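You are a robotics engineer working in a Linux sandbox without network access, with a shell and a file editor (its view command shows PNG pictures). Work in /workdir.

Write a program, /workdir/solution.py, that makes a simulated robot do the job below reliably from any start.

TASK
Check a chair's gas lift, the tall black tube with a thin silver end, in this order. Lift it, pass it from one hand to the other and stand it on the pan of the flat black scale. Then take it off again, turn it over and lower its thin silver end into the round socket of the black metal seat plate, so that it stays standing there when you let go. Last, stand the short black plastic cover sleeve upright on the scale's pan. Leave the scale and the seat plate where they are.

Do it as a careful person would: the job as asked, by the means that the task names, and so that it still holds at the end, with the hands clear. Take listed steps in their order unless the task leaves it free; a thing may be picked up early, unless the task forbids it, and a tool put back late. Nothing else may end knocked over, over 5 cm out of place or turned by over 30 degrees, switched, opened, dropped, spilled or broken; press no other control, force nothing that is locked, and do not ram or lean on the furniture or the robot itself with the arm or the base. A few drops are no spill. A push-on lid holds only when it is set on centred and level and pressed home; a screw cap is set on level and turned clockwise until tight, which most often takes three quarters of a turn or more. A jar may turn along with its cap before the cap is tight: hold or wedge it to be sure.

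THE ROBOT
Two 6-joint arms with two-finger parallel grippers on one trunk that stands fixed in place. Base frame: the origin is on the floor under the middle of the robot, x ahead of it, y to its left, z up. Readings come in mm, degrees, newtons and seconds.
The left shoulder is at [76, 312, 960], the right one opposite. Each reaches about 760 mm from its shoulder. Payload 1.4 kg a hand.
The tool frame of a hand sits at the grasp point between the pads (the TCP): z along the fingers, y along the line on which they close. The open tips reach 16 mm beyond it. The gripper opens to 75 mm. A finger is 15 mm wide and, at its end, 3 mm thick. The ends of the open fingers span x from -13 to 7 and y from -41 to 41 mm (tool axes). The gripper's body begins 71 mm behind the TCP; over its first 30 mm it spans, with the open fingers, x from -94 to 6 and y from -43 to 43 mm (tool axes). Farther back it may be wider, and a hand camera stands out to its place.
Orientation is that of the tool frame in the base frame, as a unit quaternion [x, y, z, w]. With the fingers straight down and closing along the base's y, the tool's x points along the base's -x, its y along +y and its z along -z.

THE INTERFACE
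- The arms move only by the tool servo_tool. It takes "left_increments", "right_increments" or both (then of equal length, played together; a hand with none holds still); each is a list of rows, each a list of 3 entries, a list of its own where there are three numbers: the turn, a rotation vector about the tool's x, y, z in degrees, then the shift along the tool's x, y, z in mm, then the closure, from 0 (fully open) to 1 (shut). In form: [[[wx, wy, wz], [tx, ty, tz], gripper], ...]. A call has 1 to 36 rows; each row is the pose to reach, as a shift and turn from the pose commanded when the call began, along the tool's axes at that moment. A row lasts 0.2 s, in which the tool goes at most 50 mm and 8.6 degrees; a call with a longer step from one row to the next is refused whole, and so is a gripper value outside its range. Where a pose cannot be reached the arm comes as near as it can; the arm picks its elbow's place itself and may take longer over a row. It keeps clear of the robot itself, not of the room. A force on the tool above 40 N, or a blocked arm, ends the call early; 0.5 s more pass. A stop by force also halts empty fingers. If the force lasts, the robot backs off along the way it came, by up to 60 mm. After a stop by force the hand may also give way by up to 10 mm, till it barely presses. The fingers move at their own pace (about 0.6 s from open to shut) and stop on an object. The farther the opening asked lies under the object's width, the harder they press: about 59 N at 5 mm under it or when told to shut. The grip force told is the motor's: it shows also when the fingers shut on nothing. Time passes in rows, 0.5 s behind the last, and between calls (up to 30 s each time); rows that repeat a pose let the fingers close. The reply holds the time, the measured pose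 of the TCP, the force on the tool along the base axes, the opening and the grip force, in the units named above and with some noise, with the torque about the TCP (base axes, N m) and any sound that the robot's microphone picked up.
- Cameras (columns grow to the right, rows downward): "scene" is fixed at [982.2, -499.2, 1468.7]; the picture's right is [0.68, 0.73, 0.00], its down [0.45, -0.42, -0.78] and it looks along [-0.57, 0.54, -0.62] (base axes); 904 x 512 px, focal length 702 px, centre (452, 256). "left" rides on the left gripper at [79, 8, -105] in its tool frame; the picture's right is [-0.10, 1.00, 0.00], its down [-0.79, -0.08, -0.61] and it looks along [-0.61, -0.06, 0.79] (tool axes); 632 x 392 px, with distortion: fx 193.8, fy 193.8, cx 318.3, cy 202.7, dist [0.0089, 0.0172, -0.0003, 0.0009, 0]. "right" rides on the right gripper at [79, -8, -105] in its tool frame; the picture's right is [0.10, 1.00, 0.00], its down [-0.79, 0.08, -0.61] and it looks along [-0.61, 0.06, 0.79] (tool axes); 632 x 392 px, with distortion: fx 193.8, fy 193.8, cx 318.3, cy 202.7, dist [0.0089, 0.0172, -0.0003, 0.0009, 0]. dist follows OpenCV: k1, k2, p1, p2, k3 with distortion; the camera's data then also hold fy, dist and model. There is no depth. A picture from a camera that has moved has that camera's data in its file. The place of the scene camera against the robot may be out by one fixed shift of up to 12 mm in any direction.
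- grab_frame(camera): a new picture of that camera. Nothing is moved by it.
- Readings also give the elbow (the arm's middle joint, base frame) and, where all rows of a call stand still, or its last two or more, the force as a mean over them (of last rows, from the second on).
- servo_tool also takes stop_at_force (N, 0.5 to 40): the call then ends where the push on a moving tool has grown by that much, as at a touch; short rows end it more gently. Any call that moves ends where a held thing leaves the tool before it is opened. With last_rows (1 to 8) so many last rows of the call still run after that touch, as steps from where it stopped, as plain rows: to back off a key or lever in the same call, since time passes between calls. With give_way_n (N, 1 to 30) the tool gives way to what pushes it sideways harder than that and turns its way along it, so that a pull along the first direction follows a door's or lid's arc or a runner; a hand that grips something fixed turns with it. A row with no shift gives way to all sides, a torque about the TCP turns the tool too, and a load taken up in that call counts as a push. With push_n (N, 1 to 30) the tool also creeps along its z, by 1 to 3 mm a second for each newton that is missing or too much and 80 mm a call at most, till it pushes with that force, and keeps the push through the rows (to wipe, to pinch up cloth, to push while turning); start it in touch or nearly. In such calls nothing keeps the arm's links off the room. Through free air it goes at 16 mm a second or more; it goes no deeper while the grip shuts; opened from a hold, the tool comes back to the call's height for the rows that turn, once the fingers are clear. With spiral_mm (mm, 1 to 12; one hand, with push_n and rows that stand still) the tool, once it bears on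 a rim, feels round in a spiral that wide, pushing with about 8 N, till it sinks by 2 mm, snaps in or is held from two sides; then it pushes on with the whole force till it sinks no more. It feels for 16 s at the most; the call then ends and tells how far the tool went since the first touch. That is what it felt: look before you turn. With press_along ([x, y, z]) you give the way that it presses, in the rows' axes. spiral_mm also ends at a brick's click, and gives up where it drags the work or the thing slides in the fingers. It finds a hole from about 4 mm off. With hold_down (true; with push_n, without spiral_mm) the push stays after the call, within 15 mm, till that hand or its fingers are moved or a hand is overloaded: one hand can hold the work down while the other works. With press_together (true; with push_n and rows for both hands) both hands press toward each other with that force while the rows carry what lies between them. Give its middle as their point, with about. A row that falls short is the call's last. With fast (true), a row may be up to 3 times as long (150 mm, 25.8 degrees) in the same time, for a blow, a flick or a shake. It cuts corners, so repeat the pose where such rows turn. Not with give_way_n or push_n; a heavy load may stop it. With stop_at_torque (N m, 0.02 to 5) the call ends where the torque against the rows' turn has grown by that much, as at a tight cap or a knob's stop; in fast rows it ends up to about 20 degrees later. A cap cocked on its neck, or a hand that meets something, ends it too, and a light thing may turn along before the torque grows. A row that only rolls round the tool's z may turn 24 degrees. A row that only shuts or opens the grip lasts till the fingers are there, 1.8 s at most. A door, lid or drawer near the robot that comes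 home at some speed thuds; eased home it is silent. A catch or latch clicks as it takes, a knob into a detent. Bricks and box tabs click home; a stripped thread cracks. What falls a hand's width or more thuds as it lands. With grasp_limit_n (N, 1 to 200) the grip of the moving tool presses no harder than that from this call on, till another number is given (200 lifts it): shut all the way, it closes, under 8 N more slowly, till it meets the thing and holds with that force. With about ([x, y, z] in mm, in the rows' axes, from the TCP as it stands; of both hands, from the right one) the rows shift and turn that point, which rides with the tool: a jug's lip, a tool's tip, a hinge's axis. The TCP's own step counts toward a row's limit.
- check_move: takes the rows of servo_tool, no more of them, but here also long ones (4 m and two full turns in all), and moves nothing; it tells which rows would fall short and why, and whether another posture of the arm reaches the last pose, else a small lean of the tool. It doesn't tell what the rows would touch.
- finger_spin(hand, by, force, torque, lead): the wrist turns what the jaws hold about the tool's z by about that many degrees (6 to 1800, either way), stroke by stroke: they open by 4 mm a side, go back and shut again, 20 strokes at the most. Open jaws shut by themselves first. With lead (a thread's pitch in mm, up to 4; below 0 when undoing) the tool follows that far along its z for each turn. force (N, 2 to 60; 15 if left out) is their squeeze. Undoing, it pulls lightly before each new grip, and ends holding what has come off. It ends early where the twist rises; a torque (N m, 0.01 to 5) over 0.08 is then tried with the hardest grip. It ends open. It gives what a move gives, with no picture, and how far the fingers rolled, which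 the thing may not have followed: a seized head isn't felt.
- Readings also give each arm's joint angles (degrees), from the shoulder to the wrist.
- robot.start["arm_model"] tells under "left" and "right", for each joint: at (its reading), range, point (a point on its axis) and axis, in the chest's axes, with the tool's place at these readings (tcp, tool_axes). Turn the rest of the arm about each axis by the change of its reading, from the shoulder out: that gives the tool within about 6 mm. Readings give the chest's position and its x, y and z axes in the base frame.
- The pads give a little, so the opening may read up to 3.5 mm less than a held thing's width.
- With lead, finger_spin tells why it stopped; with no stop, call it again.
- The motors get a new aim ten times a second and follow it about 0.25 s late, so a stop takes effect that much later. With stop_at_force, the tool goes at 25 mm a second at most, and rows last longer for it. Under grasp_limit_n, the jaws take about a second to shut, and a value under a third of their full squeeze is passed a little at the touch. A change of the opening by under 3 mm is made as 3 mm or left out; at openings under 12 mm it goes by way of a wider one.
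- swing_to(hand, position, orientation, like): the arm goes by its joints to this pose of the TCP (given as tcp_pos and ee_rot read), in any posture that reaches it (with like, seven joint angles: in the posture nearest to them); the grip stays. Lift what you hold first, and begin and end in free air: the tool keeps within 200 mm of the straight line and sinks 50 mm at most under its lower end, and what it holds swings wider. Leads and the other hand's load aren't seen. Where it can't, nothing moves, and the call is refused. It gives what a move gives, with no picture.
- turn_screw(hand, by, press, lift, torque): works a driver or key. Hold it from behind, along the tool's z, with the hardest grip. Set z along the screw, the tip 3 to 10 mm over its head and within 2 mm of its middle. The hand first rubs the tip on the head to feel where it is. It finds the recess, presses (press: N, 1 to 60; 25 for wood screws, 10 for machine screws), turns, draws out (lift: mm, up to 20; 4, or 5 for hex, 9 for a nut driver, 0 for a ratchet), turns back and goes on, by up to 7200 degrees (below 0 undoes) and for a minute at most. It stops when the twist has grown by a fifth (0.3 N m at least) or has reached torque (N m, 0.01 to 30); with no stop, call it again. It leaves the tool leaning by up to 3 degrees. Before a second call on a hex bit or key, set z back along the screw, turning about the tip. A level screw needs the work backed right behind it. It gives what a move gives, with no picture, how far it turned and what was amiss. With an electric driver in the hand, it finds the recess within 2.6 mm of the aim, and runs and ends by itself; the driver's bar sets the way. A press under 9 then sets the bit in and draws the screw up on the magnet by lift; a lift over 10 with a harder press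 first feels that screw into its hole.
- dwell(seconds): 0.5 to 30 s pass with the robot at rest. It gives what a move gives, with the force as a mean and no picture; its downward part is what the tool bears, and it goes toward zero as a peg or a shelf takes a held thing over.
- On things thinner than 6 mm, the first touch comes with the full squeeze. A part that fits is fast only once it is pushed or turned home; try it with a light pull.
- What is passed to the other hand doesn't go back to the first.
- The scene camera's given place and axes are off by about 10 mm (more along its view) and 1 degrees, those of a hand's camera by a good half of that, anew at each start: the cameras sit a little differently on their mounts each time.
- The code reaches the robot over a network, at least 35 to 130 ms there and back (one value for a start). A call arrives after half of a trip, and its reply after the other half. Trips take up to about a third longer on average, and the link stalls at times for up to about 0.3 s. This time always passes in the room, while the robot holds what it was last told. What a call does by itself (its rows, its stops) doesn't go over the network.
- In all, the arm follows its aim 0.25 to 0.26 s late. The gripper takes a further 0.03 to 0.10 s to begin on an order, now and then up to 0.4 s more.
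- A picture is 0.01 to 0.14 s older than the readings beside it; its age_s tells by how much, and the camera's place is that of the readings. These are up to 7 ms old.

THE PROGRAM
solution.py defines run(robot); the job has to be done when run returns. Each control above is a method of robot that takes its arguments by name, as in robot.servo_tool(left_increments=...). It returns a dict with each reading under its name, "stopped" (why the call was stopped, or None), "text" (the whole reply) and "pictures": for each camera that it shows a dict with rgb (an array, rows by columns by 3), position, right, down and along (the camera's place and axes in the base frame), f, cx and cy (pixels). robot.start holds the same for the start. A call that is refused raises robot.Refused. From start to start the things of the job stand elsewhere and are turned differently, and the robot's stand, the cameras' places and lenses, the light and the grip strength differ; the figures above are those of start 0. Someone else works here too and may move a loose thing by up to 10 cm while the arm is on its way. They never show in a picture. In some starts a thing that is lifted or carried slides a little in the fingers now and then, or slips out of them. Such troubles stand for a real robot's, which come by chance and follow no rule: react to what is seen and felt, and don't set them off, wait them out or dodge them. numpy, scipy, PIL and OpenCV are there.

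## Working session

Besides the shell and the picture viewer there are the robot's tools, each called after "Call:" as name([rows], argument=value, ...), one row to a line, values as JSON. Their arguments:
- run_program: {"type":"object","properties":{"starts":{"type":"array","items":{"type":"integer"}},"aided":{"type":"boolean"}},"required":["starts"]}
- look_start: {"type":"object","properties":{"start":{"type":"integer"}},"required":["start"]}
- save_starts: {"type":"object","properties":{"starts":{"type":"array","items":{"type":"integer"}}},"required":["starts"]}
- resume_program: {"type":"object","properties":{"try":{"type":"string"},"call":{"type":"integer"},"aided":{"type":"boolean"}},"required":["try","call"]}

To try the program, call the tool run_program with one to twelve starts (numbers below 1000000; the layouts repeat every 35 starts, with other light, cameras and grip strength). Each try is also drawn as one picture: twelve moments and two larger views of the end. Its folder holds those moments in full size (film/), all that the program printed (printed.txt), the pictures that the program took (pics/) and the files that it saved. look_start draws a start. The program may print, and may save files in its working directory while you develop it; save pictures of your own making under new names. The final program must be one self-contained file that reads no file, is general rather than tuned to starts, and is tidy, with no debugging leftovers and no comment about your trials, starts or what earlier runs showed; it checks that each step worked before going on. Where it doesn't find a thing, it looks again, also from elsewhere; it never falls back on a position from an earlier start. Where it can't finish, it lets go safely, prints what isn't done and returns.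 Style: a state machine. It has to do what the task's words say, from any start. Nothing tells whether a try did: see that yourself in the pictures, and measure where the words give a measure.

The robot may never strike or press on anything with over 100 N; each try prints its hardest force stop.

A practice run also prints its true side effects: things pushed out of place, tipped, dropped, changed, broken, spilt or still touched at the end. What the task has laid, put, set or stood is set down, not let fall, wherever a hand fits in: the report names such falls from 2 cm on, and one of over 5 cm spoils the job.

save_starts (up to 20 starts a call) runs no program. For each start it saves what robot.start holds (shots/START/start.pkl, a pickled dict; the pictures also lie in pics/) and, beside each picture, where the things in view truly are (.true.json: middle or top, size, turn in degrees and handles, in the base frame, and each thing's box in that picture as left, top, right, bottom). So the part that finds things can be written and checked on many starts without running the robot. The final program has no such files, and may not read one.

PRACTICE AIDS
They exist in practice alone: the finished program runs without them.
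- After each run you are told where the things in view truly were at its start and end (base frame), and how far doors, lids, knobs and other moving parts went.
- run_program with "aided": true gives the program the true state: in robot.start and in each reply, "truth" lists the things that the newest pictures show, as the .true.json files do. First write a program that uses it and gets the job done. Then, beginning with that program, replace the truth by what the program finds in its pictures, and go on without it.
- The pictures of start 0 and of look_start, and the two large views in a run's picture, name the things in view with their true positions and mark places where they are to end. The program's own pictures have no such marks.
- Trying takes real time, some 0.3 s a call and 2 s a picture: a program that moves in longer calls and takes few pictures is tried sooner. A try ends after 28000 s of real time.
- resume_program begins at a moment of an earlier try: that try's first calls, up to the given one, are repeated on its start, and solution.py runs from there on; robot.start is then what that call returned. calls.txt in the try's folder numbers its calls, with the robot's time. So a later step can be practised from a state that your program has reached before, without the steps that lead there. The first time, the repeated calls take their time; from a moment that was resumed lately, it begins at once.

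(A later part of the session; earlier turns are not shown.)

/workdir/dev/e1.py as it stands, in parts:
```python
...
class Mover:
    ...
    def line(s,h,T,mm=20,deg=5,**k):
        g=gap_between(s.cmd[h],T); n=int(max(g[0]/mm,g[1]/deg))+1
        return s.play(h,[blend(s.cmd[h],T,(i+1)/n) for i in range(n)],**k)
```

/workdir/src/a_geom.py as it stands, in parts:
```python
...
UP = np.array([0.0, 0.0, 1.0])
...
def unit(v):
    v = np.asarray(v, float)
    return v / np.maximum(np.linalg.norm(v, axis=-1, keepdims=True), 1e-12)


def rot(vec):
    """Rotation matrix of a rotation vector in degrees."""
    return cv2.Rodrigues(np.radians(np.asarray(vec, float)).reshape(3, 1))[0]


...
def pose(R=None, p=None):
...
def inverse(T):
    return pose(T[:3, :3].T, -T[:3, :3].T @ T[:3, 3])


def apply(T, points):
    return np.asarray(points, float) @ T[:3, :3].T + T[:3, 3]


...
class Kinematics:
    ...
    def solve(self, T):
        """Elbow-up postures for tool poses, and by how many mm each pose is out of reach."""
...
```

```bash
cd /workdir; ls runs/003_start0 runs/003_start0/*/ | head -80; head -40 runs/003_start0/printed.txt; cat runs/003_start0/calls.txt | cut -c1-200 | head -8; cat > dev/ld.py <<'E'
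import pickle,glob,numpy as np,cv2
np.set_printoptions(precision=2,suppress=True,linewidth=170)
def load(run):
    f=glob.glob(f'/workdir/runs/{run}*/**/log.pkl',recursive=True)[0]; return pickle.load(open(f,'rb'))
def pics(log): return [(i,c,p) for i,(n,k,o,t) in enumerate(log) for c,p in o['pictures'].items()]
def sheet(ims,name,cols=3,z=1,g=1.0):
    h=max(i.shape[0] for i in ims); w=max(i.shape[1] for i in ims); rows=(len(ims)+cols-1)//cols
    S=np.zeros((rows*h,cols*w,3),np.uint8)
    for k,i in enumerate(ims): S[k//cols*h:k//cols*h+i.shape[0],k%cols*w:k%cols*w+i.shape[1]]=i
    S=((S/255.)**g*255).astype(np.uint8)
    if z!=1: S=cv2.resize(S,None,fx=z,fy=z,interpolation=cv2.INTER_CUBIC if z>1 else cv2.INTER_AREA)
    cv2.imwrite('/workdir/pics/'+name+'.png',S[...,::-1])
E
cd dev; python3 -c "
from ld import *
L=load('003'); print(L[3][2].keys()); print(L[2][2].keys()); print(L[-1][2])
sheet([p['rgb'] for i,c,p in pics(L)[3:] if c!='scene'],'a',3,g=0.75)
"
```

```text
runs/003_start0:
calls.txt
film
film.png
log.pkl
pics
printed.txt
solution.py

runs/003_start0/film/:
00_0s.png
01_6s.png
02_6s.png
03_11s.png
04_11s.png
05_17s.png
06_17s.png
07_19s.png
08_19s.png
09_21s.png
10_21s.png
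11_21s.png

runs/003_start0/pics/:
000_left.json
000_left.png
000_right.json
000_right.png
000_scene.json
000_scene.png
003_right.json
003_right.png
005_right.json
005_right.png
008_right.json
008_right.png
010_right.json
010_right.png
012_right.json
012_right.png
015_right.json
015_right.png
017_right.json
017_right.png
021_left.json
021_left.png
022_scene.json
022_scene.png
024_left.json
024_left.png
025_scene.json
025_scene.png
right t 0.8 err [0.1 0.  0. ] [0. 0. 0.] q [40.5  9.9 -4.9 84.8 -0.3 40.3] dq [ 0.02  0.05 -0.04 -0.03  0.01  0.04] fk [0.3 0. ] F [0.4, 0.1, 1.0] []
t: 0.8
left_tcp_pos: [252.7, 476.0, 1019.7]
left_ee_rot: [-0.001, 1.0, 0.006, -0.001]
left_ft_force: [0.2, -0.3, 0.0]
left_mean force: [0.13, 0.11, 0.03]
left_wrist_torque: [0.0, -0.01, 0.0]
left_finger_gap: 75.0
left_gripper_force: 0.0
left_joint angles: [-36.3, 5.3, 0.0, 90.0, 84.4, 90.6, -36.2]
left_elbow: [95.8, 326.1, 1223.1]
right_tcp_pos: [256.5, -96.0, 1018.0]
right_ee_rot: [-0.002, 1.0, -0.001, 0.003]
right_ft_force: [0.4, 0.1, 1.0]
right_mean force: [0.12, 0.23, -0.12]
right_wrist_torque: [0.0, -0.01, -0.01]
right_finger_gap: 75.0
right_gripper_force: 0.0
right_joint angles: [40.5, 9.9, 0.0, 85.1, 84.8, 90.3, 40.3]
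right_elbow: [110.0, -257.9, 1220.0]
right joints allow a turn about the tool's z of: [80.0, -170.0]
chest position: [0.1, 0.2, 960.0]
chest axes: [[1.0, 0.0, 0.0], [0.0, 1.0, 0.0], [0.0, 0.0, 1.0]]
right t 2.4 err [-0.4  1.8  3.2] [ 0.1 -0.4 -0.3] q [18.1 11.1  8.4 67.9 -0.8 18.5] dq [ 0.28 -0.39 -0.37  0.34 -0.1   0.69] fk [0.3 0.1] F [0.7, 1.6, 0.8] []
right t 4.1 err [ 1.9 -1.2  3.8] [-0.1 -0.8 -0.1] q [ 8.1 24.2 17.2 50.6  0.2  8.2] dq [-0.1  -0.65 -0.16  0.14 -0.18  0.01] fk [0.4 0.1] F [-2.5, 0.6, 2.2] []
right t 5.6 err [-0.5  2.6  1.3] [ 0.5 -0.5 -0.4] q [  6.6  35.5   3.   58.5  -1.3 -12.9] dq [ 0.15 -0.55  0.49 -0.43  0.5   0.54] fk [0.4 0.1] F [-6.6, 0.4, 0.3] []
right t 7.0 err [-1.5  1.4 -2.2] [-0.2  0.7 -0.1] q [  1.5  20.5  24.6  34.1   3.7 -18.1] dq [ 0.42  0.7  -0.33  0.48 -0.26  0.41] fk [0.7 0.2] F [4.9, 0.3, -0.7] []
right t 9.1 err [ 1.  -0.3  1.9] [ 0.2 -0.8  0.1] q [  6.6  50.4 -14.1  75.3   2.7   5.9] dq [-0.05 -0.84  0.56 -0.68  0.14 -0.24] fk [0.6 0.2] F [-3.5, -1.2, 0.4] []
right t 11.0 err [ 0.7 -2.9 -3.2] [-0.3  0.4  0.1] q [12.2 31.8 -1.9 66.4  4.9 41.9] dq [-0.29  0.7  -0.23  0.13 -0.29 -0.33] fk [0.4 0.1] F [0.3, -1.7, 0.0] []
right t 13.9 err [-0.3 -1.1  2.8] [ 0.3  0.  -0.7] q [36.8 38.8 -8.3 57.1 -0.   7.5] dq [-0.27 -0.53  0.21  0.21  0.28  0.44] fk [0.1 0.1] F [3.4, 1.6, -0.2] []
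skip (380, -30, 930) [ 40.10909283  82.21447827 -76.24656916  96.73206862   0.02398363   0.10642383] 37.11347026975241
taken
right t 16.6 err [ 3.   0.5 -2.1] [ 0.2 -0.2  0.4] q [ 9.2  6.6  1.4 74.7 -0.9  8.9] dq [-0.1   0.48  0.   -0.57  0.28 -0.32] fk [0.4 0.1] F [4.1, 2.3, 2.6] []
left t 19.1 err [1.2 2.5 1.6] [0.4 0.3 0.6] q [ 25.  -19.2  36.6  49.  -29.2  48.2] dq [ 0.07  0.49 -0.82  0.37  0.53 -0.37] fk [0.2 0.1] F [0.2, -0.1, 2.4] []
left t 20.7 err [0.8 0.3 2.8] [ 0.  -0.2 -0.1] q [  6.3 -17.6  38.5  32.5 -23.5  28.5] dq [ 0.19 -0.12 -0.5   0.34 -0.13  0.15] fk [0.6 0.1] F [2.9, 1.2, 3.4] []
left hand would fall short: row 1 (row 1: the arm is stretched; short by 80.0 mm and 0.0 degrees; no clear posture reaches the last pose from here)
[('start', 0), ('servo_tool', 0.7), ('servo_tool', 1.5), ('grab_frame', 0.7), ('servo_tool', 1.4), ('grab_frame', 0.8), ('servo_tool', 1.0), ('grab_frame', 0.8), ('servo_tool', 1.2), ('grab_frame', 0.9), ('servo_tool', 1.7), ('grab_frame', 0.8), ('servo_tool', 1.7), ('grab_frame', 1.0), ('servo_tool', 2.2), ('grab_frame', 0.8), ('servo_tool', 2.0), ('servo_tool', 2.1), ('grab_frame', 0.8), ('grab_frame', 1.0), ('servo_tool', 1.2), ('grab_frame', 0.7), ('grab_frame', 1.0), ('check_move', 0.2)]
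1 0.8 s servo_tool
2 2.4 s servo_tool
3 2.5 s grab_frame
4 4.1 s servo_tool
5 4.2 s grab_frame
6 5.6 s servo_tool
7 5.7 s grab_frame
8 7.0 s servo_tool
dict_keys(['stopped', 'text', 'taken', 'truth', 'pictures', 'real'])
dict_keys(['stopped', 'text', 't', 'left_tcp_pos', 'left_ee_rot', 'left_ft_force', 'left_wrist_torque', 'left_finger_gap', 'left_gripper_force', 'left_joint angles', 'left_elbow', 'right_tcp_pos', 'right_ee_rot', 'right_ft_force', 'right_wrist_torque', 'right_finger_gap', 'right_gripper_force', 'right_joint angles', 'right_elbow', "right joints allow a turn about the tool's z of", 'chest position', 'chest axes', 'truth', 'pictures', 'real'])
{'stopped': None, 'text': 'left hand would fall short: row 1 (row 1: the arm is stretched; short by 80.0 mm and 0.0 degrees; no clear posture reaches the last pose from here)', 'left hand would fall short': 'row 1 (row 1: the arm is stretched; short by 80.0 mm and 0.0 degrees; no clear posture reaches the last pose from here)', 'truth': [{'name': 'gas lift', 'centre': [431.0, 230.0, 860.0], 'size': [50.0, 50.0, 290.0], 'yaw': -27.0, 'tilt': 0, 'foot_top_z': [715.0, 1005.0]}, {'name': 'parts scale pan', 'top': [472.0, 40.0, 733.0], 'size': [146.0, 140.0], 'yaw': -90.0}, {'name': 'gas lift socket', 'top': [401.0, -255.0, 746.0], 'size': [28.0, 28.0], 'yaw': -82.0}, {'name': 'gas lift cover', 'centre': [800.0, 103.0, 746.0], 'size': [68.0, 68.0, 62.0], 'yaw': 116.0, 'tilt': 0, 'foot_top_z': [715.0, 777.0]}, {'name': 'tilt tension knob', 'centre': [497.0, -241.0, 764.0], 'moves': 'turns', 'axis': [0.0, 0.0, -1.0], 'pivot': [497.0, -241.0, 744.0], 'now': 0.0, 'shut_open': [0.0, 720.0]}, {'name': 'seat plate', 'centre': [446.0, -248.0, 746.0], 'size': [184.0, 264.0, 62.0], 'yaw': -82.0, 'tilt': 0, 'foot_top_z': [715.0, 777.0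]}, {'name': 'height lever', 'centre': [427.0, -434.0, 746.0], 'moves': 'turns', 'axis': [0.99, 0.14, 0.0], 'pivot': [404.0, -274.0, 731.0], 'now': -0.0, 'shut_open': [0.0, 6.0]}, {'name': 'parts scale tare button', 'centre': [368.0, -15.0, 734.0], 'handles': [[368.0, -15.0, 736.0]], 'moves': 'slides', 'axis': [0.0, 0.0, -1.0], 'now': -0.0, 'shut_open': [0.0, 2.0]}, {'name': 'parts scale', 'centre': [454.0, 40.0, 724.0], 'size': [170.0, 220.0, 18.0], 'yaw': -90.0, 'tilt': 0, 'foot_top_z': [715.0, 733.0]}], 'pictures': {}, 'real': 0.182114839553833}
```

View /workdir/pics/a.png

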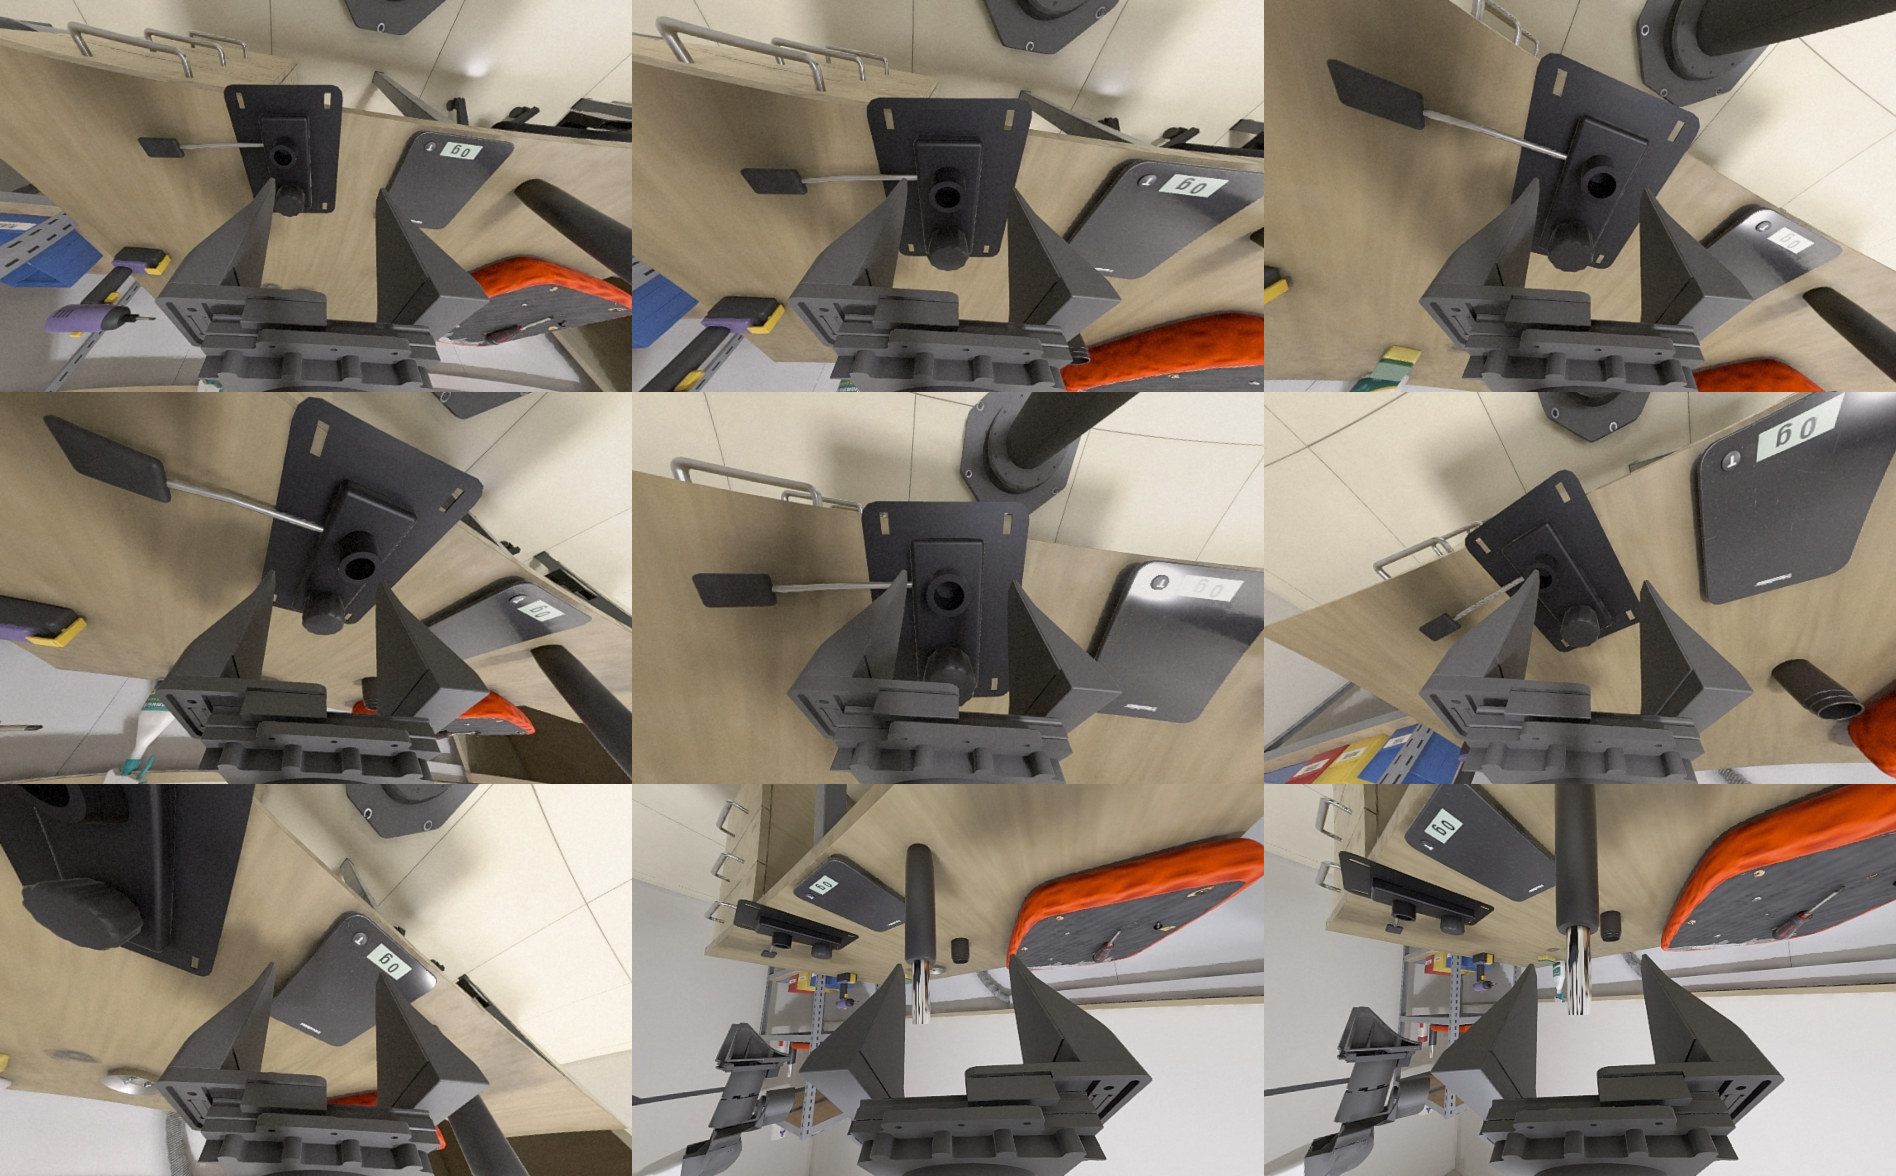

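```bash
cd /workdir/dev; python3 -c "
from ld import *
import pickle
L=load('003'); P=pics(L)
def grid(im,x0,y0,x1,y1,z,g=.6):
    a=((im[y0:y1,x0:x1]/255.)**g*255).astype('uint8'); a=cv2.resize(a,None,fx=z,fy=z,interpolation=cv2.INTER_CUBIC)
    for x in range(x0,x1,20):
        cv2.line(a,(int((x-x0+.5)*z),0),(int((x-x0+.5)*z),8),(255,0,0)); cv2.putText(a,str(x),(int((x-x0)*z),20),0,.4,(255,0,0))
    for y in range(y0,y1,20):
        cv2.line(a,(0,int((y-y0+.5)*z)),(8,int((y-y0+.5)*z)),(255,0,0)); cv2.putText(a,str(y),(10,int((y-y0)*z)+5),0,.4,(255,0,0))
    return a
l=[p for i,c,p in P if c=='left'][-1]['rgb']
r=[p for i,c,p in P if c=='right'][6]['rgb']
sheet([grid(l,140,160,540,392,3.5),grid(r,140,160,540,392,3.5)],'a',1)
"
```

```text
(no output)
```

View /workdir/pics/a.png

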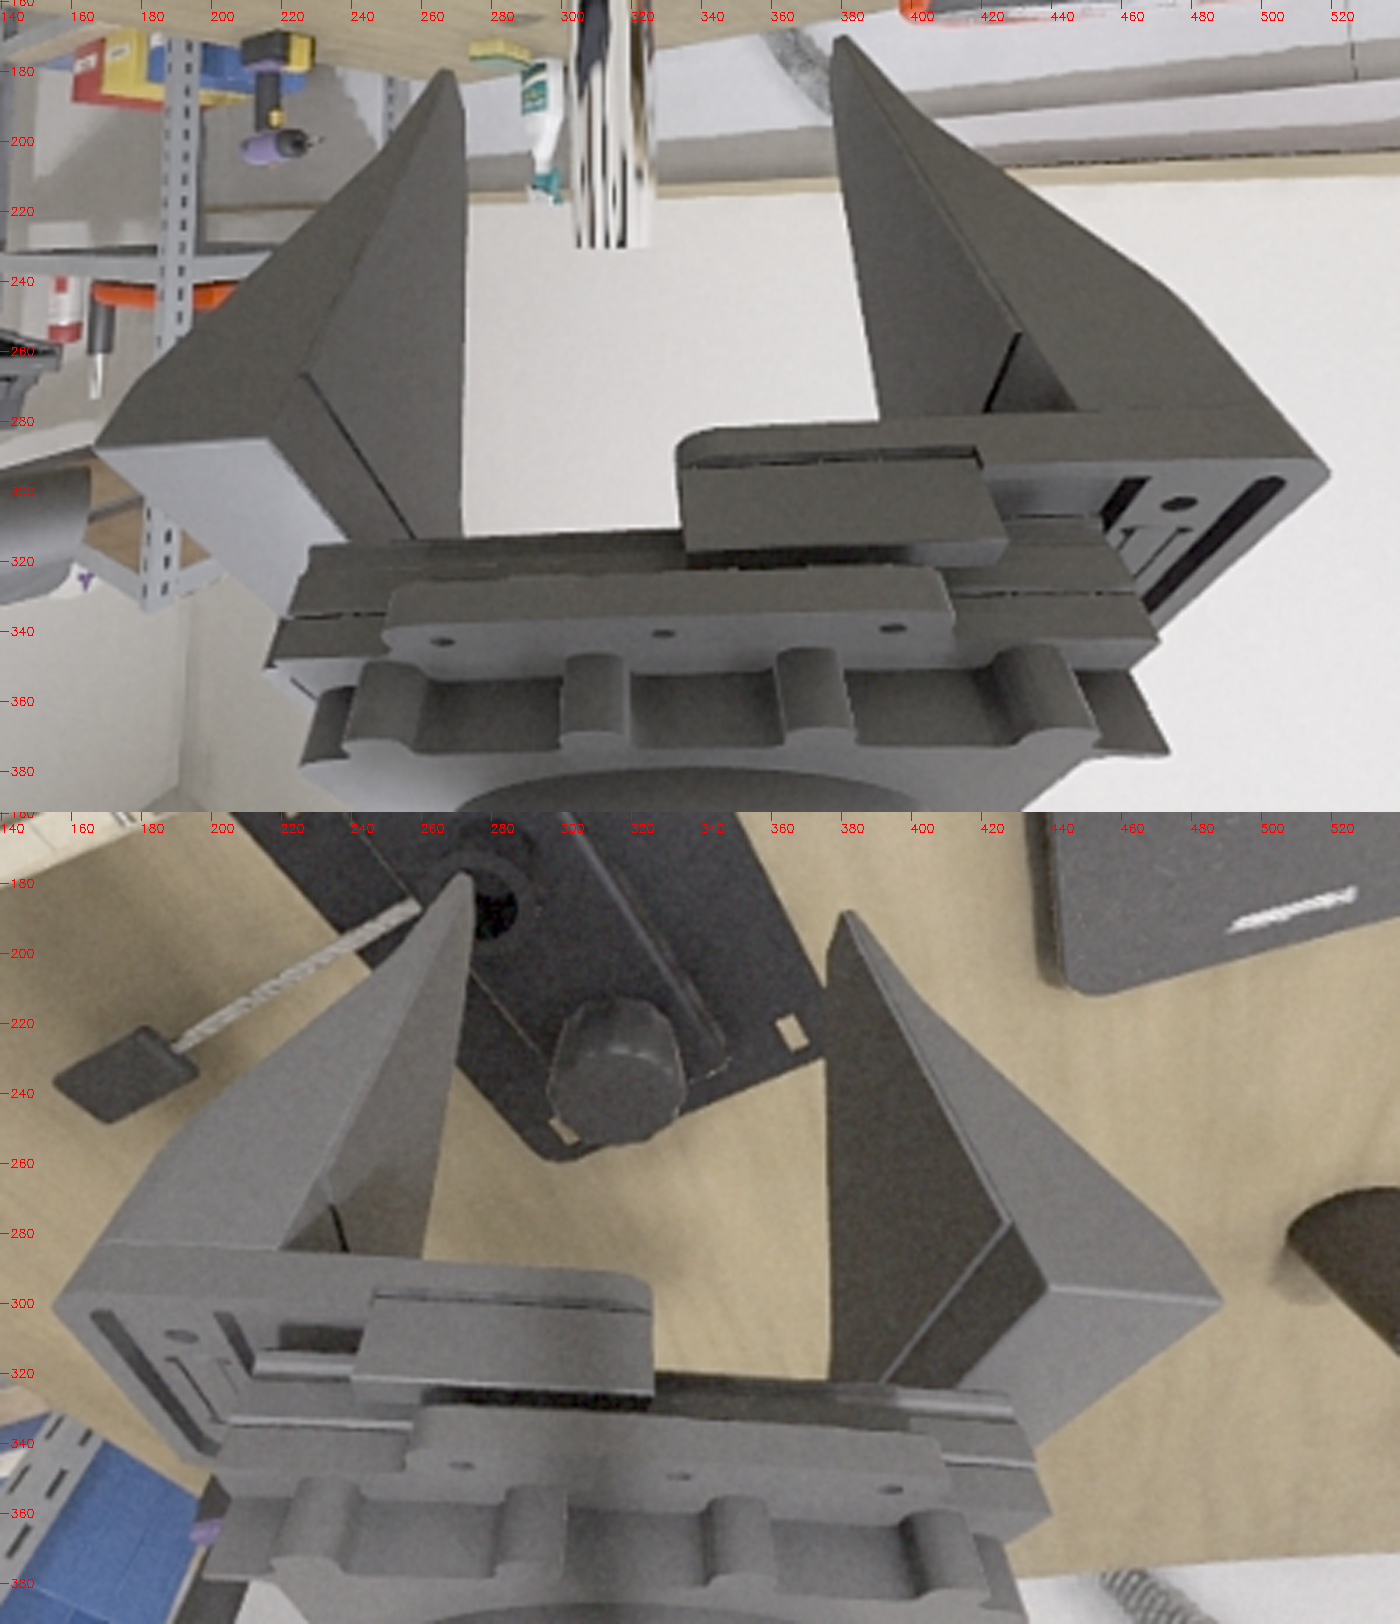

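```bash
cd /workdir; cat > src/c_vision.py <<'E'


# ---------------------------------------------------------------- fitting outlines to pictures

class Node:
    """A pose with a Gaussian prior, riding on a parent.

    The columns of root are the one-sigma ways it may deviate: a shift in mm, then a turn in
    degrees about its own origin, both in the parent's axes."""

    def __init__(self, mean, root=None, parent=None, shape=None):
        self.parent, self.shape = parent, shape
        self.reset(mean, np.zeros((6, 0)) if root is None else root)

    def reset(self, mean, root):
        self.mean, self.root, self.z = mean, root, np.zeros(root.shape[1])

    def local(self):
        d = self.root @ self.z
        return pose(rot(d[3:]) @ self.mean[:3, :3], self.mean[:3, 3] + d[:3])

    def world(self):
        return self.local() if self.parent is None else self.parent.world() @ self.local()

    def rides_on(self, other):
        return self is other or (self.parent is not None and self.parent.rides_on(other))

    def motion(self, points):
        """How points that ride on this node move with each of its unknowns."""
        axes = np.eye(3) if self.parent is None else self.parent.world()[:3, :3]
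        shift, turn = axes @ self.root[:3], np.radians(axes @ self.root[3:])
        arm = points - self.world()[:3, 3]
        return shift + np.cross(turn.T[None], arm[:, None]).transpose(0, 2, 1)


def spread(*sigmas):
    """A prior's root from the sigmas of x, y, z and the three turns; zero locks one."""
    root = np.diag(np.array(sigmas, float))
    return root[:, np.diag(root) > 0]


def segment_distance(a, b, c, d):
    """Distances between segments ab and cd (broadcast)."""
    u, v, w = b - a, d - c, a - c
    uu, vv = np.maximum((u * u).sum(-1), 1e-9), np.maximum((v * v).sum(-1), 1e-9)
    uv, uw, vw = (u * v).sum(-1), (u * w).sum(-1), (v * w).sum(-1)
    s = np.clip((uv * vw - vv * uw) / np.maximum(uu * vv - uv * uv, 1e-6), 0, 1)
    t = np.clip((uv * s + vw) / vv, 0, 1)
    s = np.clip((uv * t - uw) / uu, 0, 1)
    return np.linalg.norm(w + s[..., None] * u - t[..., None] * v, axis=-1)


def moved_capsules(T, capsules):
    """Capsules are rows of two end points and a radius."""
    return np.c_[apply(T, capsules[:, :3]), apply(T, capsules[:, 3:6]), capsules[:, 6]]


class View:
    """One picture, the node of its camera and what is known to stand in the way."""

    BINS = 24

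    def __init__(self, picture, node, blockers=None):
        self.node, self.rgb = node, np.asarray(picture["rgb"])[..., :3]
        self.blockers = np.zeros((0, 7)) if blockers is None else blockers
        self.focal = np.array([picture["f"], picture.get("fy", picture["f"])], float)
        self.centre = np.array([picture["cx"], picture["cy"]], float) - 0.5
        self.dist = np.array(picture.get("dist", np.zeros(5)), float)
        self.grey = cv2.GaussianBlur(self.rgb.astype(np.float32) @ np.float32([0.5, 0.4, 0.1]), (0, 0), 0.6)
        self.size = np.array(self.grey.shape[::-1])
        self.clear = np.zeros(self.grey.shape, np.uint8)
        self.clear[3:-3, 3:-3] = 1
        self.maps = {}

    def eye(self):
        return self.node.world()[:3, 3]

    def pixels(self, local):
        """Pixels of points given in the camera's axes."""
        xy = np.clip(local[..., :2] / np.maximum(local[..., 2:], 1e-3), -4, 4)
        if self.dist.any():
            k1, k2, p1, p2, k3 = self.dist
            x, y = xy[..., 0], xy[..., 1]
            r = x * x + y * y
            k = 1 + r * (k1 + r * (k2 + r * k3))
            xy = np.stack([x * k + 2 * p1 * x * y + p2 * (r + 2 * x * x),
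                           y * k + 2 * p2 * x * y + p1 * (r + 2 * y * y)], -1)
        return np.where(local[..., 2:] > 5, xy * self.focal + self.centre, -1e4)

    def project(self, points):
        return self.pixels(apply(inverse(self.node.world()), points))

    def index(self, uv):
        ij = np.clip(np.rint(uv), 0, self.size - 1).astype(np.intp)
        return ij[..., 1], ij[..., 0]

    def sample(self, uv):
        return cv2.remap(self.grey, uv.astype(np.float32), None, cv2.INTER_LINEAR, borderMode=cv2.BORDER_REPLICATE)

    def sees(self, points, blockers=None):
        """Which points lie in the picture with nothing known in front of them."""
        seen = self.clear[self.index(self.project(points))] > 0
        caps = self.blockers if blockers is None else np.r_[self.blockers, blockers]
        if len(caps) and seen.any():
            d = segment_distance(self.eye(), points[seen][:, None], caps[:, :3], caps[:, 3:6])
            seen[seen] = (d > caps[:, 6]).all(1)
        return seen

    def normals(self, points, tangents, outward):
        """Pixels of outline points and the outline's outward normals in the picture."""
        uv = self.project(points)
        t = unit(self.project(points + 0.2 * tangents) - uv)
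        n = np.stack([t[..., 1], -t[..., 0]], -1)
        return uv, n * np.sign((n * (self.project(points + 0.2 * outward) - uv)).sum(-1, keepdims=True))

    def bins(self, normals):
        return np.rint(np.arctan2(normals[..., 1], normals[..., 0]) / (2 * np.pi) * self.BINS).astype(int) % self.BINS

    def edge_map(self, reach):
        """For each direction, how near each pixel is to an edge that gets brighter that way."""
        if reach not in self.maps:
            level = np.log(cv2.GaussianBlur(self.grey, (0, 0), 0.7) + 25)
            gx, gy = (cv2.Sobel(level, cv2.CV_32F, *d) / 8 for d in ((1, 0), (0, 1)))
            size = np.hypot(gx, gy) + 1e-6
            strength = size ** 2 / (size ** 2 + 0.07 ** 2)
            disc = cv2.getStructuringElement(cv2.MORPH_ELLIPSE, (2 * reach - 1,) * 2)
            layers = []
            for a in np.arange(self.BINS) * 2 * np.pi / self.BINS:
                match = np.exp(14 * ((gx * np.float32(np.cos(a)) + gy * np.float32(np.sin(a))) / size - 1))
                layer = cv2.dilate(cv2.GaussianBlur(strength * match, (0, 0), 0.8), disc)
                layers.append((cv2.GaussianBlur(layer, (0, 0), 0.6 * reach) * 255).astype(np.uint8) * self.clear)
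            self.maps[reach] = np.array(layers)
        return self.maps[reach]

    def find_edges(self, uv, n, reach, either=False):
        """Offsets along the normals to the likeliest edge within reach, and how clear each is."""
        steps = np.arange(-reach - 1, reach + 1.1, 0.5)
        line = uv[:, None] + steps[:, None] * n[:, None]
        side = np.stack([-n[:, 1], n[:, 0]], -1)[:, None]
        profile = sum(self.sample(line + k * side) for k in (-1, 0, 1)) / 3
        slope = profile[:, 2:] - profile[:, :-2]
        slope = np.abs(slope) if either else slope
        contrast = slope / (profile[:, 1:-1] + 25)
        mid = slope[:, 1:-1]
        peak = (mid >= slope[:, :-2]) & (mid > slope[:, 2:]) & (mid > 0)
        clarity = contrast[:, 1:-1] ** 2 / (contrast[:, 1:-1] ** 2 + 0.07 ** 2) * peak
        best = (clarity * np.exp(-0.4 * (steps[2:-2] / reach) ** 2)).argmax(1)
        i = np.arange(len(uv))
        a, b, c = slope[i, best], slope[i, best + 1], slope[i, best + 2]
        fine = np.clip(0.5 * (a - c) / np.minimum(a - 2 * b + c, -1e-6), -0.5, 0.5)
        return steps[2:-2][best] + 0.5 * fine, clarity[i, best]


class Sighting:
    """The outline of one body in one view."""

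    def __init__(self, view, body, others=()):
        self.view, self.body, self.others = view, body, [o for o in others if o is not body]

    def trace(self):
        """Work out which outline points should show, about two pixels apart."""
        view, T = self.view, self.body.world()
        local, tangents, outward = self.body.shape.outline(apply(inverse(T), view.eye()))
        points, tangents = apply(T, local), tangents @ T[:3, :3].T
        uv, n = view.normals(points, tangents, outward @ T[:3, :3].T)
        if isinstance(self.body.shape, Fingers):
            keep = np.ones(len(uv), bool)
        else:
            keep = view.sees(points, np.concatenate(
                [np.zeros((0, 7))] + [moved_capsules(o.world(), o.shape.capsules) for o in self.others]))
        cells = (np.floor(uv / 2.5) @ [1, 4096]) * 8 + view.bins(n) // 4
        keep &= np.isin(np.arange(len(uv)), np.unique(cells, return_index=True)[1])
        self.local, self.uv, self.n = local[keep], uv[keep], n[keep]
        return len(self.local)

    def measure(self, reach):
        self.edge, self.clarity = np.zeros((0, 2)), np.zeros(0)
        if self.trace():
            offset, self.clarity = self.view.find_edges(self.uv, self.n, reach, isinstance(self.body.shape, Fingers))
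            self.edge = self.uv + offset[:, None] * self.n

    def flow(self, nodes):
        """Pixels of the outline points and how they move with the unknowns of the nodes."""
        points = apply(self.body.world(), self.local)
        uv = self.view.project(points[None] + 0.1 * np.eye(4, 3, -1)[:, None])
        slope = (uv[1:] - uv[0]).transpose(1, 2, 0) / 0.1
        parts = [(int(self.body.rides_on(k)) - int(self.view.node.rides_on(k))) for k in nodes]
        return uv[0], np.concatenate([sign * slope @ k.motion(points) if sign else np.zeros((len(points), 2, len(k.z)))
                                      for sign, k in zip(parts, nodes)], 2)

    def support(self):
        """How many outline points lie on an edge, and how many should show."""
        self.measure(2)
        miss = np.linalg.norm(self.edge - self.uv, axis=1)
        return float((np.minimum(self.clarity * 2, 1) * np.exp(-0.5 * (miss / 0.8) ** 2)).sum()), len(miss)


def support(sightings):
    """The share of the visible outline that lies on edges, and the number of such points."""
    hits, count = np.sum([s.support() for s in sightings] + [(0, 0)], axis=0)
    return hits / max(count, 1), hits


def advance(nodes, step):
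    for node in nodes:
        node.z, step = node.z + step[:len(node.z)], step[len(node.z):]


def refine(sightings, nodes, reaches=(5, 3, 2, 2)):
    """Pull the nodes onto the edges; gives the covariance of their unknowns."""
    for reach in reaches:
        for s in sightings:
            s.measure(reach)
        for _ in range(3):
            z = np.concatenate([k.z for k in nodes])
            H, g = np.eye(len(z)), -z
            for s in sightings:
                if len(s.local):
                    uv, flow = s.flow(nodes)
                    J, miss = np.einsum("ni,nik->nk", s.n, flow), ((s.edge - uv) * s.n).sum(1)
                    w = s.clarity / (1 + (miss / (0.35 * reach)) ** 2) ** 2 / (0.35 * reach) ** 2
                    H, g = H + J.T @ (w[:, None] * J), g + J.T @ (w * miss)
            advance(nodes, np.linalg.solve(H, g))
    return np.linalg.inv(H)


def search(sightings, nodes, rounds=((4, 1.0), (4, 0.45), (2, 0.25), (2, 0.1)), tries=2500):
    """Look through the nodes' priors for where the outlines lie best on edges."""
    random = np.random.default_rng(0)
    for reach, width in rounds:
        live = [s for s in sightings if s.trace()]
        if not live:
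            return
        z = np.concatenate([k.z for k in nodes])
        steps = random.normal(size=(tries, len(z))) * width * random.uniform(0.3, 1.3, (tries, 1))
        steps[0] = 0
        score = -0.5 * ((z + steps) ** 2).sum(1)
        for s in live:
            stride = len(s.local) // 90 + 1
            uv, flow = (a[::stride] for a in s.flow(nodes))
            rows, cols = s.view.index(uv + (flow @ steps.T).transpose(2, 0, 1))
            score += s.view.edge_map(reach)[s.view.bins(s.n[::stride]), rows, cols].sum(1) * stride / 255
        advance(nodes, steps[score.argmax()])
E
cat > src/b_shapes.py <<'E'


# ---------------------------------------------------------------- the parts (mm, origin under their middle)

TABLE = 715.0


def rounded_box(width, length, corner, centre=(0, 0), step=2.0):
    """Points round a rounded rectangle and their outward normals, in the plane z = 0."""
    points, normals = [], []
    half = np.array([width, length]) / 2 - corner
    for k, sign in enumerate(((1, 1), (-1, 1), (-1, -1), (1, -1))):
        a = np.radians(90 * k + np.arange(0.5, max(int(corner * 1.6 / step), 1)) * 90 / max(int(corner * 1.6 / step), 1))
        arc = np.c_[np.cos(a), np.sin(a)]
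        n = np.array([-np.sin(k * np.pi / 2), np.cos(k * np.pi / 2)])
        count = max(int(2 * half[k % 2] / step), 1)
        run = (np.arange(0.5, count) * 2 * half[k % 2] / count)[:, None] * [-n[1], n[0]]
        points += [half * sign + corner * arc, half * sign + corner * n + run]
        normals += [arc, np.tile(n, (count, 1))]
    points, normals = np.concatenate(points) + centre, np.concatenate(normals)
    return np.c_[points, 0 * points[:, 0]], np.c_[normals, 0 * points[:, 0]]


def slab_outline(rim, bottom, top, eye):
    """The silhouette of an upright prism: its lower edge where it faces the eye, else its upper."""
    points, normals = rim
    facing = ((eye - points) * normals).sum(1) > 0
    return points + np.where(facing, bottom, top)[:, None] * UP, np.cross(UP, normals), normals


def lathe_outline(profile, eye, step=2.0):
    """The silhouette of a body turned about z, from its (radius, height) corners bottom up."""
    profile = np.array(profile, float)
    runs = np.diff(profile, axis=0)
    faces = np.r_[[[0, -1]], unit(runs)[:, ::-1] * [1, -1], [[0, 1]]]
    toward, away = np.arctan2(eye[1], eye[0]), np.hypot(eye[0], eye[1])
    parts = []
    for (r, z), below, above in zip(profile, faces, faces[1:]):
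        if below[0] * above[1] - below[1] * above[0] > 0.3:
            a = toward + np.arange(0, 2 * np.pi, step / r)
            radial = np.c_[np.cos(a), np.sin(a), 0 * a]
            sight = np.c_[away * np.cos(a - toward) - r, 0 * a + eye[2] - z]
            on = radial[(sight @ below) * (sight @ above) < 0]
            mean = unit(below + above)
            parts.append((r * on + z * UP, np.cross(UP, on), mean[0] * on + mean[1] * UP))
    for start, run, face in zip(profile, runs, faces[1:]):
        cosine = (start[0] - face[1] * (eye[2] - start[1]) / max(face[0], 1e-6)) / away
        if abs(cosine) < 1 and run[1] > 2 * step:
            line = start + np.arange(step / 2, run[1], step)[:, None] / run[1] * run
            for a in toward + np.arccos(cosine) * np.array([-1, 1]):
                radial = np.array([np.cos(a), np.sin(a), 0])
                parts.append((line[:, :1] * radial + line[:, 1:] * UP,
                              np.tile(unit(run[0] * radial + run[1] * UP), (len(line), 1)), np.tile(radial, (len(line), 1))))
    return joined(parts)


def joined(parts):
    return tuple(np.concatenate(column) for column in zip(*parts))


def unhidden(outline, eye, capsules):
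    """The outline without the points that have one of the capsules in front of or behind them."""
    far = eye + 2 * (outline[0] - eye)
    keep = (segment_distance(eye, far[:, None], capsules[:, :3], capsules[:, 3:6]) > capsules[:, 6]).all(1)
    return tuple(column[keep] for column in outline)
E
cat > dev/shapes0.py <<'E'
class Fingers: pass
class Par:
    def __init__(s,**k): s.p=dict(k)
class Lift(Par):
    capsules=np.array([[0,0,20,0,0,182,28],[0,0,200,0,0,280,17.]])
    def outline(s,eye):
        p=s.p; o=lathe_outline([(p['r0'],0),(p['r'],p['h1']),(p['r'],p['h'])],eye)
        return unhidden(o,eye,np.array([[0,0,215,0,0,280,17.]]))
class Cover(Par):
    capsules=np.array([[0,0,25,0,0,40,40.]])
    def outline(s,eye):
        p=s.p; return lathe_outline([(p['r'],0),(p['r'],p['h1']),(p['r2'],p['h'])],eye)
class Scale(Par):
    capsules=np.zeros((0,7))
    def outline(s,eye):
        p=s.p; r=rounded_box(170,220,20); pts=r[0]+r[1]*p['g']+np.abs(r[1][:,:1]*r[1][:,1:2])*r[1]*p['c']
        return slab_outline((pts,r[1]),p['z0'],p['z1'],eye)
class Plate(Par):
    capsules=np.array([[0,52,45,0,52,50,36],[0,-45,35,0,-45,50,26],[-18,-65,14,-18,65,14,22],[18,-65,14,18,65,14,22],[35,-45,20,200,-45,35,7],[200,-45,38,245,-45,40,20.]])
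    def outline(s,eye):
        p=s.p; r=rounded_box(184,264,18); pts=r[0]+r[1]*[p['gx'],p['gy'],0]+np.abs(r[1][:,:1]*r[1][:,1:2])*r[1]*p['c']
        parts=[slab_outline((pts,r[1]),0,p['t'],eye)]
        for sx in(-1,1):
            for sy in(-1,1):
                q,n=rounded_box(9,21,1.5); q=q*[p['sw']/9,p['sl']/21,1]+[sx*p['sx'],sy*p['sy'],0]
                parts.append(slab_outline((q,-n),0,p['t'],eye))
        return unhidden(joined(parts),eye,s.capsules)
class Chest(Par):
    capsules=np.zeros((0,7))
    def outline(s,eye):
        p=s.p; q,n=rounded_box(200,800,1,step=6); q=q*[(p['x1']-p['x0'])/200,p['y']/400,1]+[(p['x1']+p['x0'])/2,0,0]
        return slab_outline((q,n),p['z0'],p['z1'],eye)
SH=dict(lift=Lift(r0=22,r=25,h1=35,h=200),cover=Cover(r=34,h1=48,r2=29,h=62),scale=Scale(g=0,c=0,z0=6,z1=18),plate=Plate(gx=0,gy=0,c=0,t=3,sw=9,sl=21,sx=72,sy=106),chest=Chest(x0=-80,x1=140,y=400,z0=860,z1=919))
NAMES={'gas lift':'lift','gas lift cover':'cover','parts scale':'scale','seat plate':'plate'}
def campose(p): return pose(Rotation.from_matrix(np.c_[p['right'],p['down'],p['along']]).as_matrix(),p['position'])
def truth(s):
    import json; T={}
    for c in ['scene','left','right']:
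        for t in json.load(open(f'/workdir/shots/{s%35}/pics/000_{c}.true.json'))['things']: T.setdefault(t['name'],t)
    out={NAMES[n]:pose(rot([0,0,t['yaw']]),t['centre'][:2]+[TABLE]) for n,t in T.items() if n in NAMES}
    if 'plate' not in out:
        t=T['gas lift socket']; R=rot([0,0,t['yaw']]); out['plate']=pose(R,np.array(t['top'][:2]+[TABLE])+R@[0,45,0])
    return out
def draw(view,sightings,z=2,g=.7,box=None):
    a=cv2.resize(((view.rgb/255.)**g*255).astype(np.uint8),None,fx=z,fy=z,interpolation=cv2.INTER_CUBIC)
    for s in sightings:
        if s.view is view:
            s.measure(2)
            for u,e,c in zip(s.uv,s.edge,s.clarity):
                ok=np.linalg.norm(u-e)<1 and c>.25
                cv2.circle(a,tuple(((u+.5)*z*16-8).astype(int)),12,(0,255,0) if ok else (255,0,0),-1,cv2.LINE_AA,4)
    return a if box is None else a[box[1]*z:box[3]*z,box[0]*z:box[2]*z]
E
cat > dev/fit1.py <<'E'
from ld import *
for f in ['src/a_geom.py','src/b_shapes.py','src/c_vision.py','dev/shapes0.py']: exec(open('/workdir/'+f).read())
ims=[]
for st in (0,3,14,17):
    d=pickle.load(open(f'/workdir/shots/{st}/start.pkl','rb')); p=d['pictures']['scene']
    cam=Node(campose(p),spread(10,10,10,.8,.8,.8)); v=View(p,cam)
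    B={k:Node(T,spread(.4,.4,0,0,0,.3),shape=SH[k]) for k,T in truth(st).items()}
    S=[Sighting(v,b,B.values()) for b in B.values()]
    search(S,[cam]); refine(S,[cam]+list(B.values()))
    print(st,cam.root@cam.z,[round(support([s])[0],2) for s in S])
    ims.append(draw(v,S+[Sighting(v,Node(np.eye(4),shape=SH['chest']))],z=1))
sheet(ims,'a',2)
E
cd dev; time python3 fit1.py
```

```text
0 [ 3.1   0.55 -4.91 -0.29 -0.31  0.76] [np.float64(0.68), np.float64(0.6), np.float64(0.56), np.float64(0.71)]
3 [12.29 -0.92 -8.83 -0.3   0.19  0.84] [np.float64(0.84), np.float64(0.69), np.float64(0.8), np.float64(0.52)]
14 [-9.92  3.48 -5.74  1.3   0.53  0.04] [np.float64(0.86), np.float64(0.68), np.float64(0.75), np.float64(0.76)]
17 [-1.5  -0.4   3.08  0.47 -0.65  0.01] [np.float64(0.82), np.float64(0.6), np.float64(0.8), np.float64(0.63)]
real	0m1.606s
user	0m1.498s
sys	0m0.213s
```

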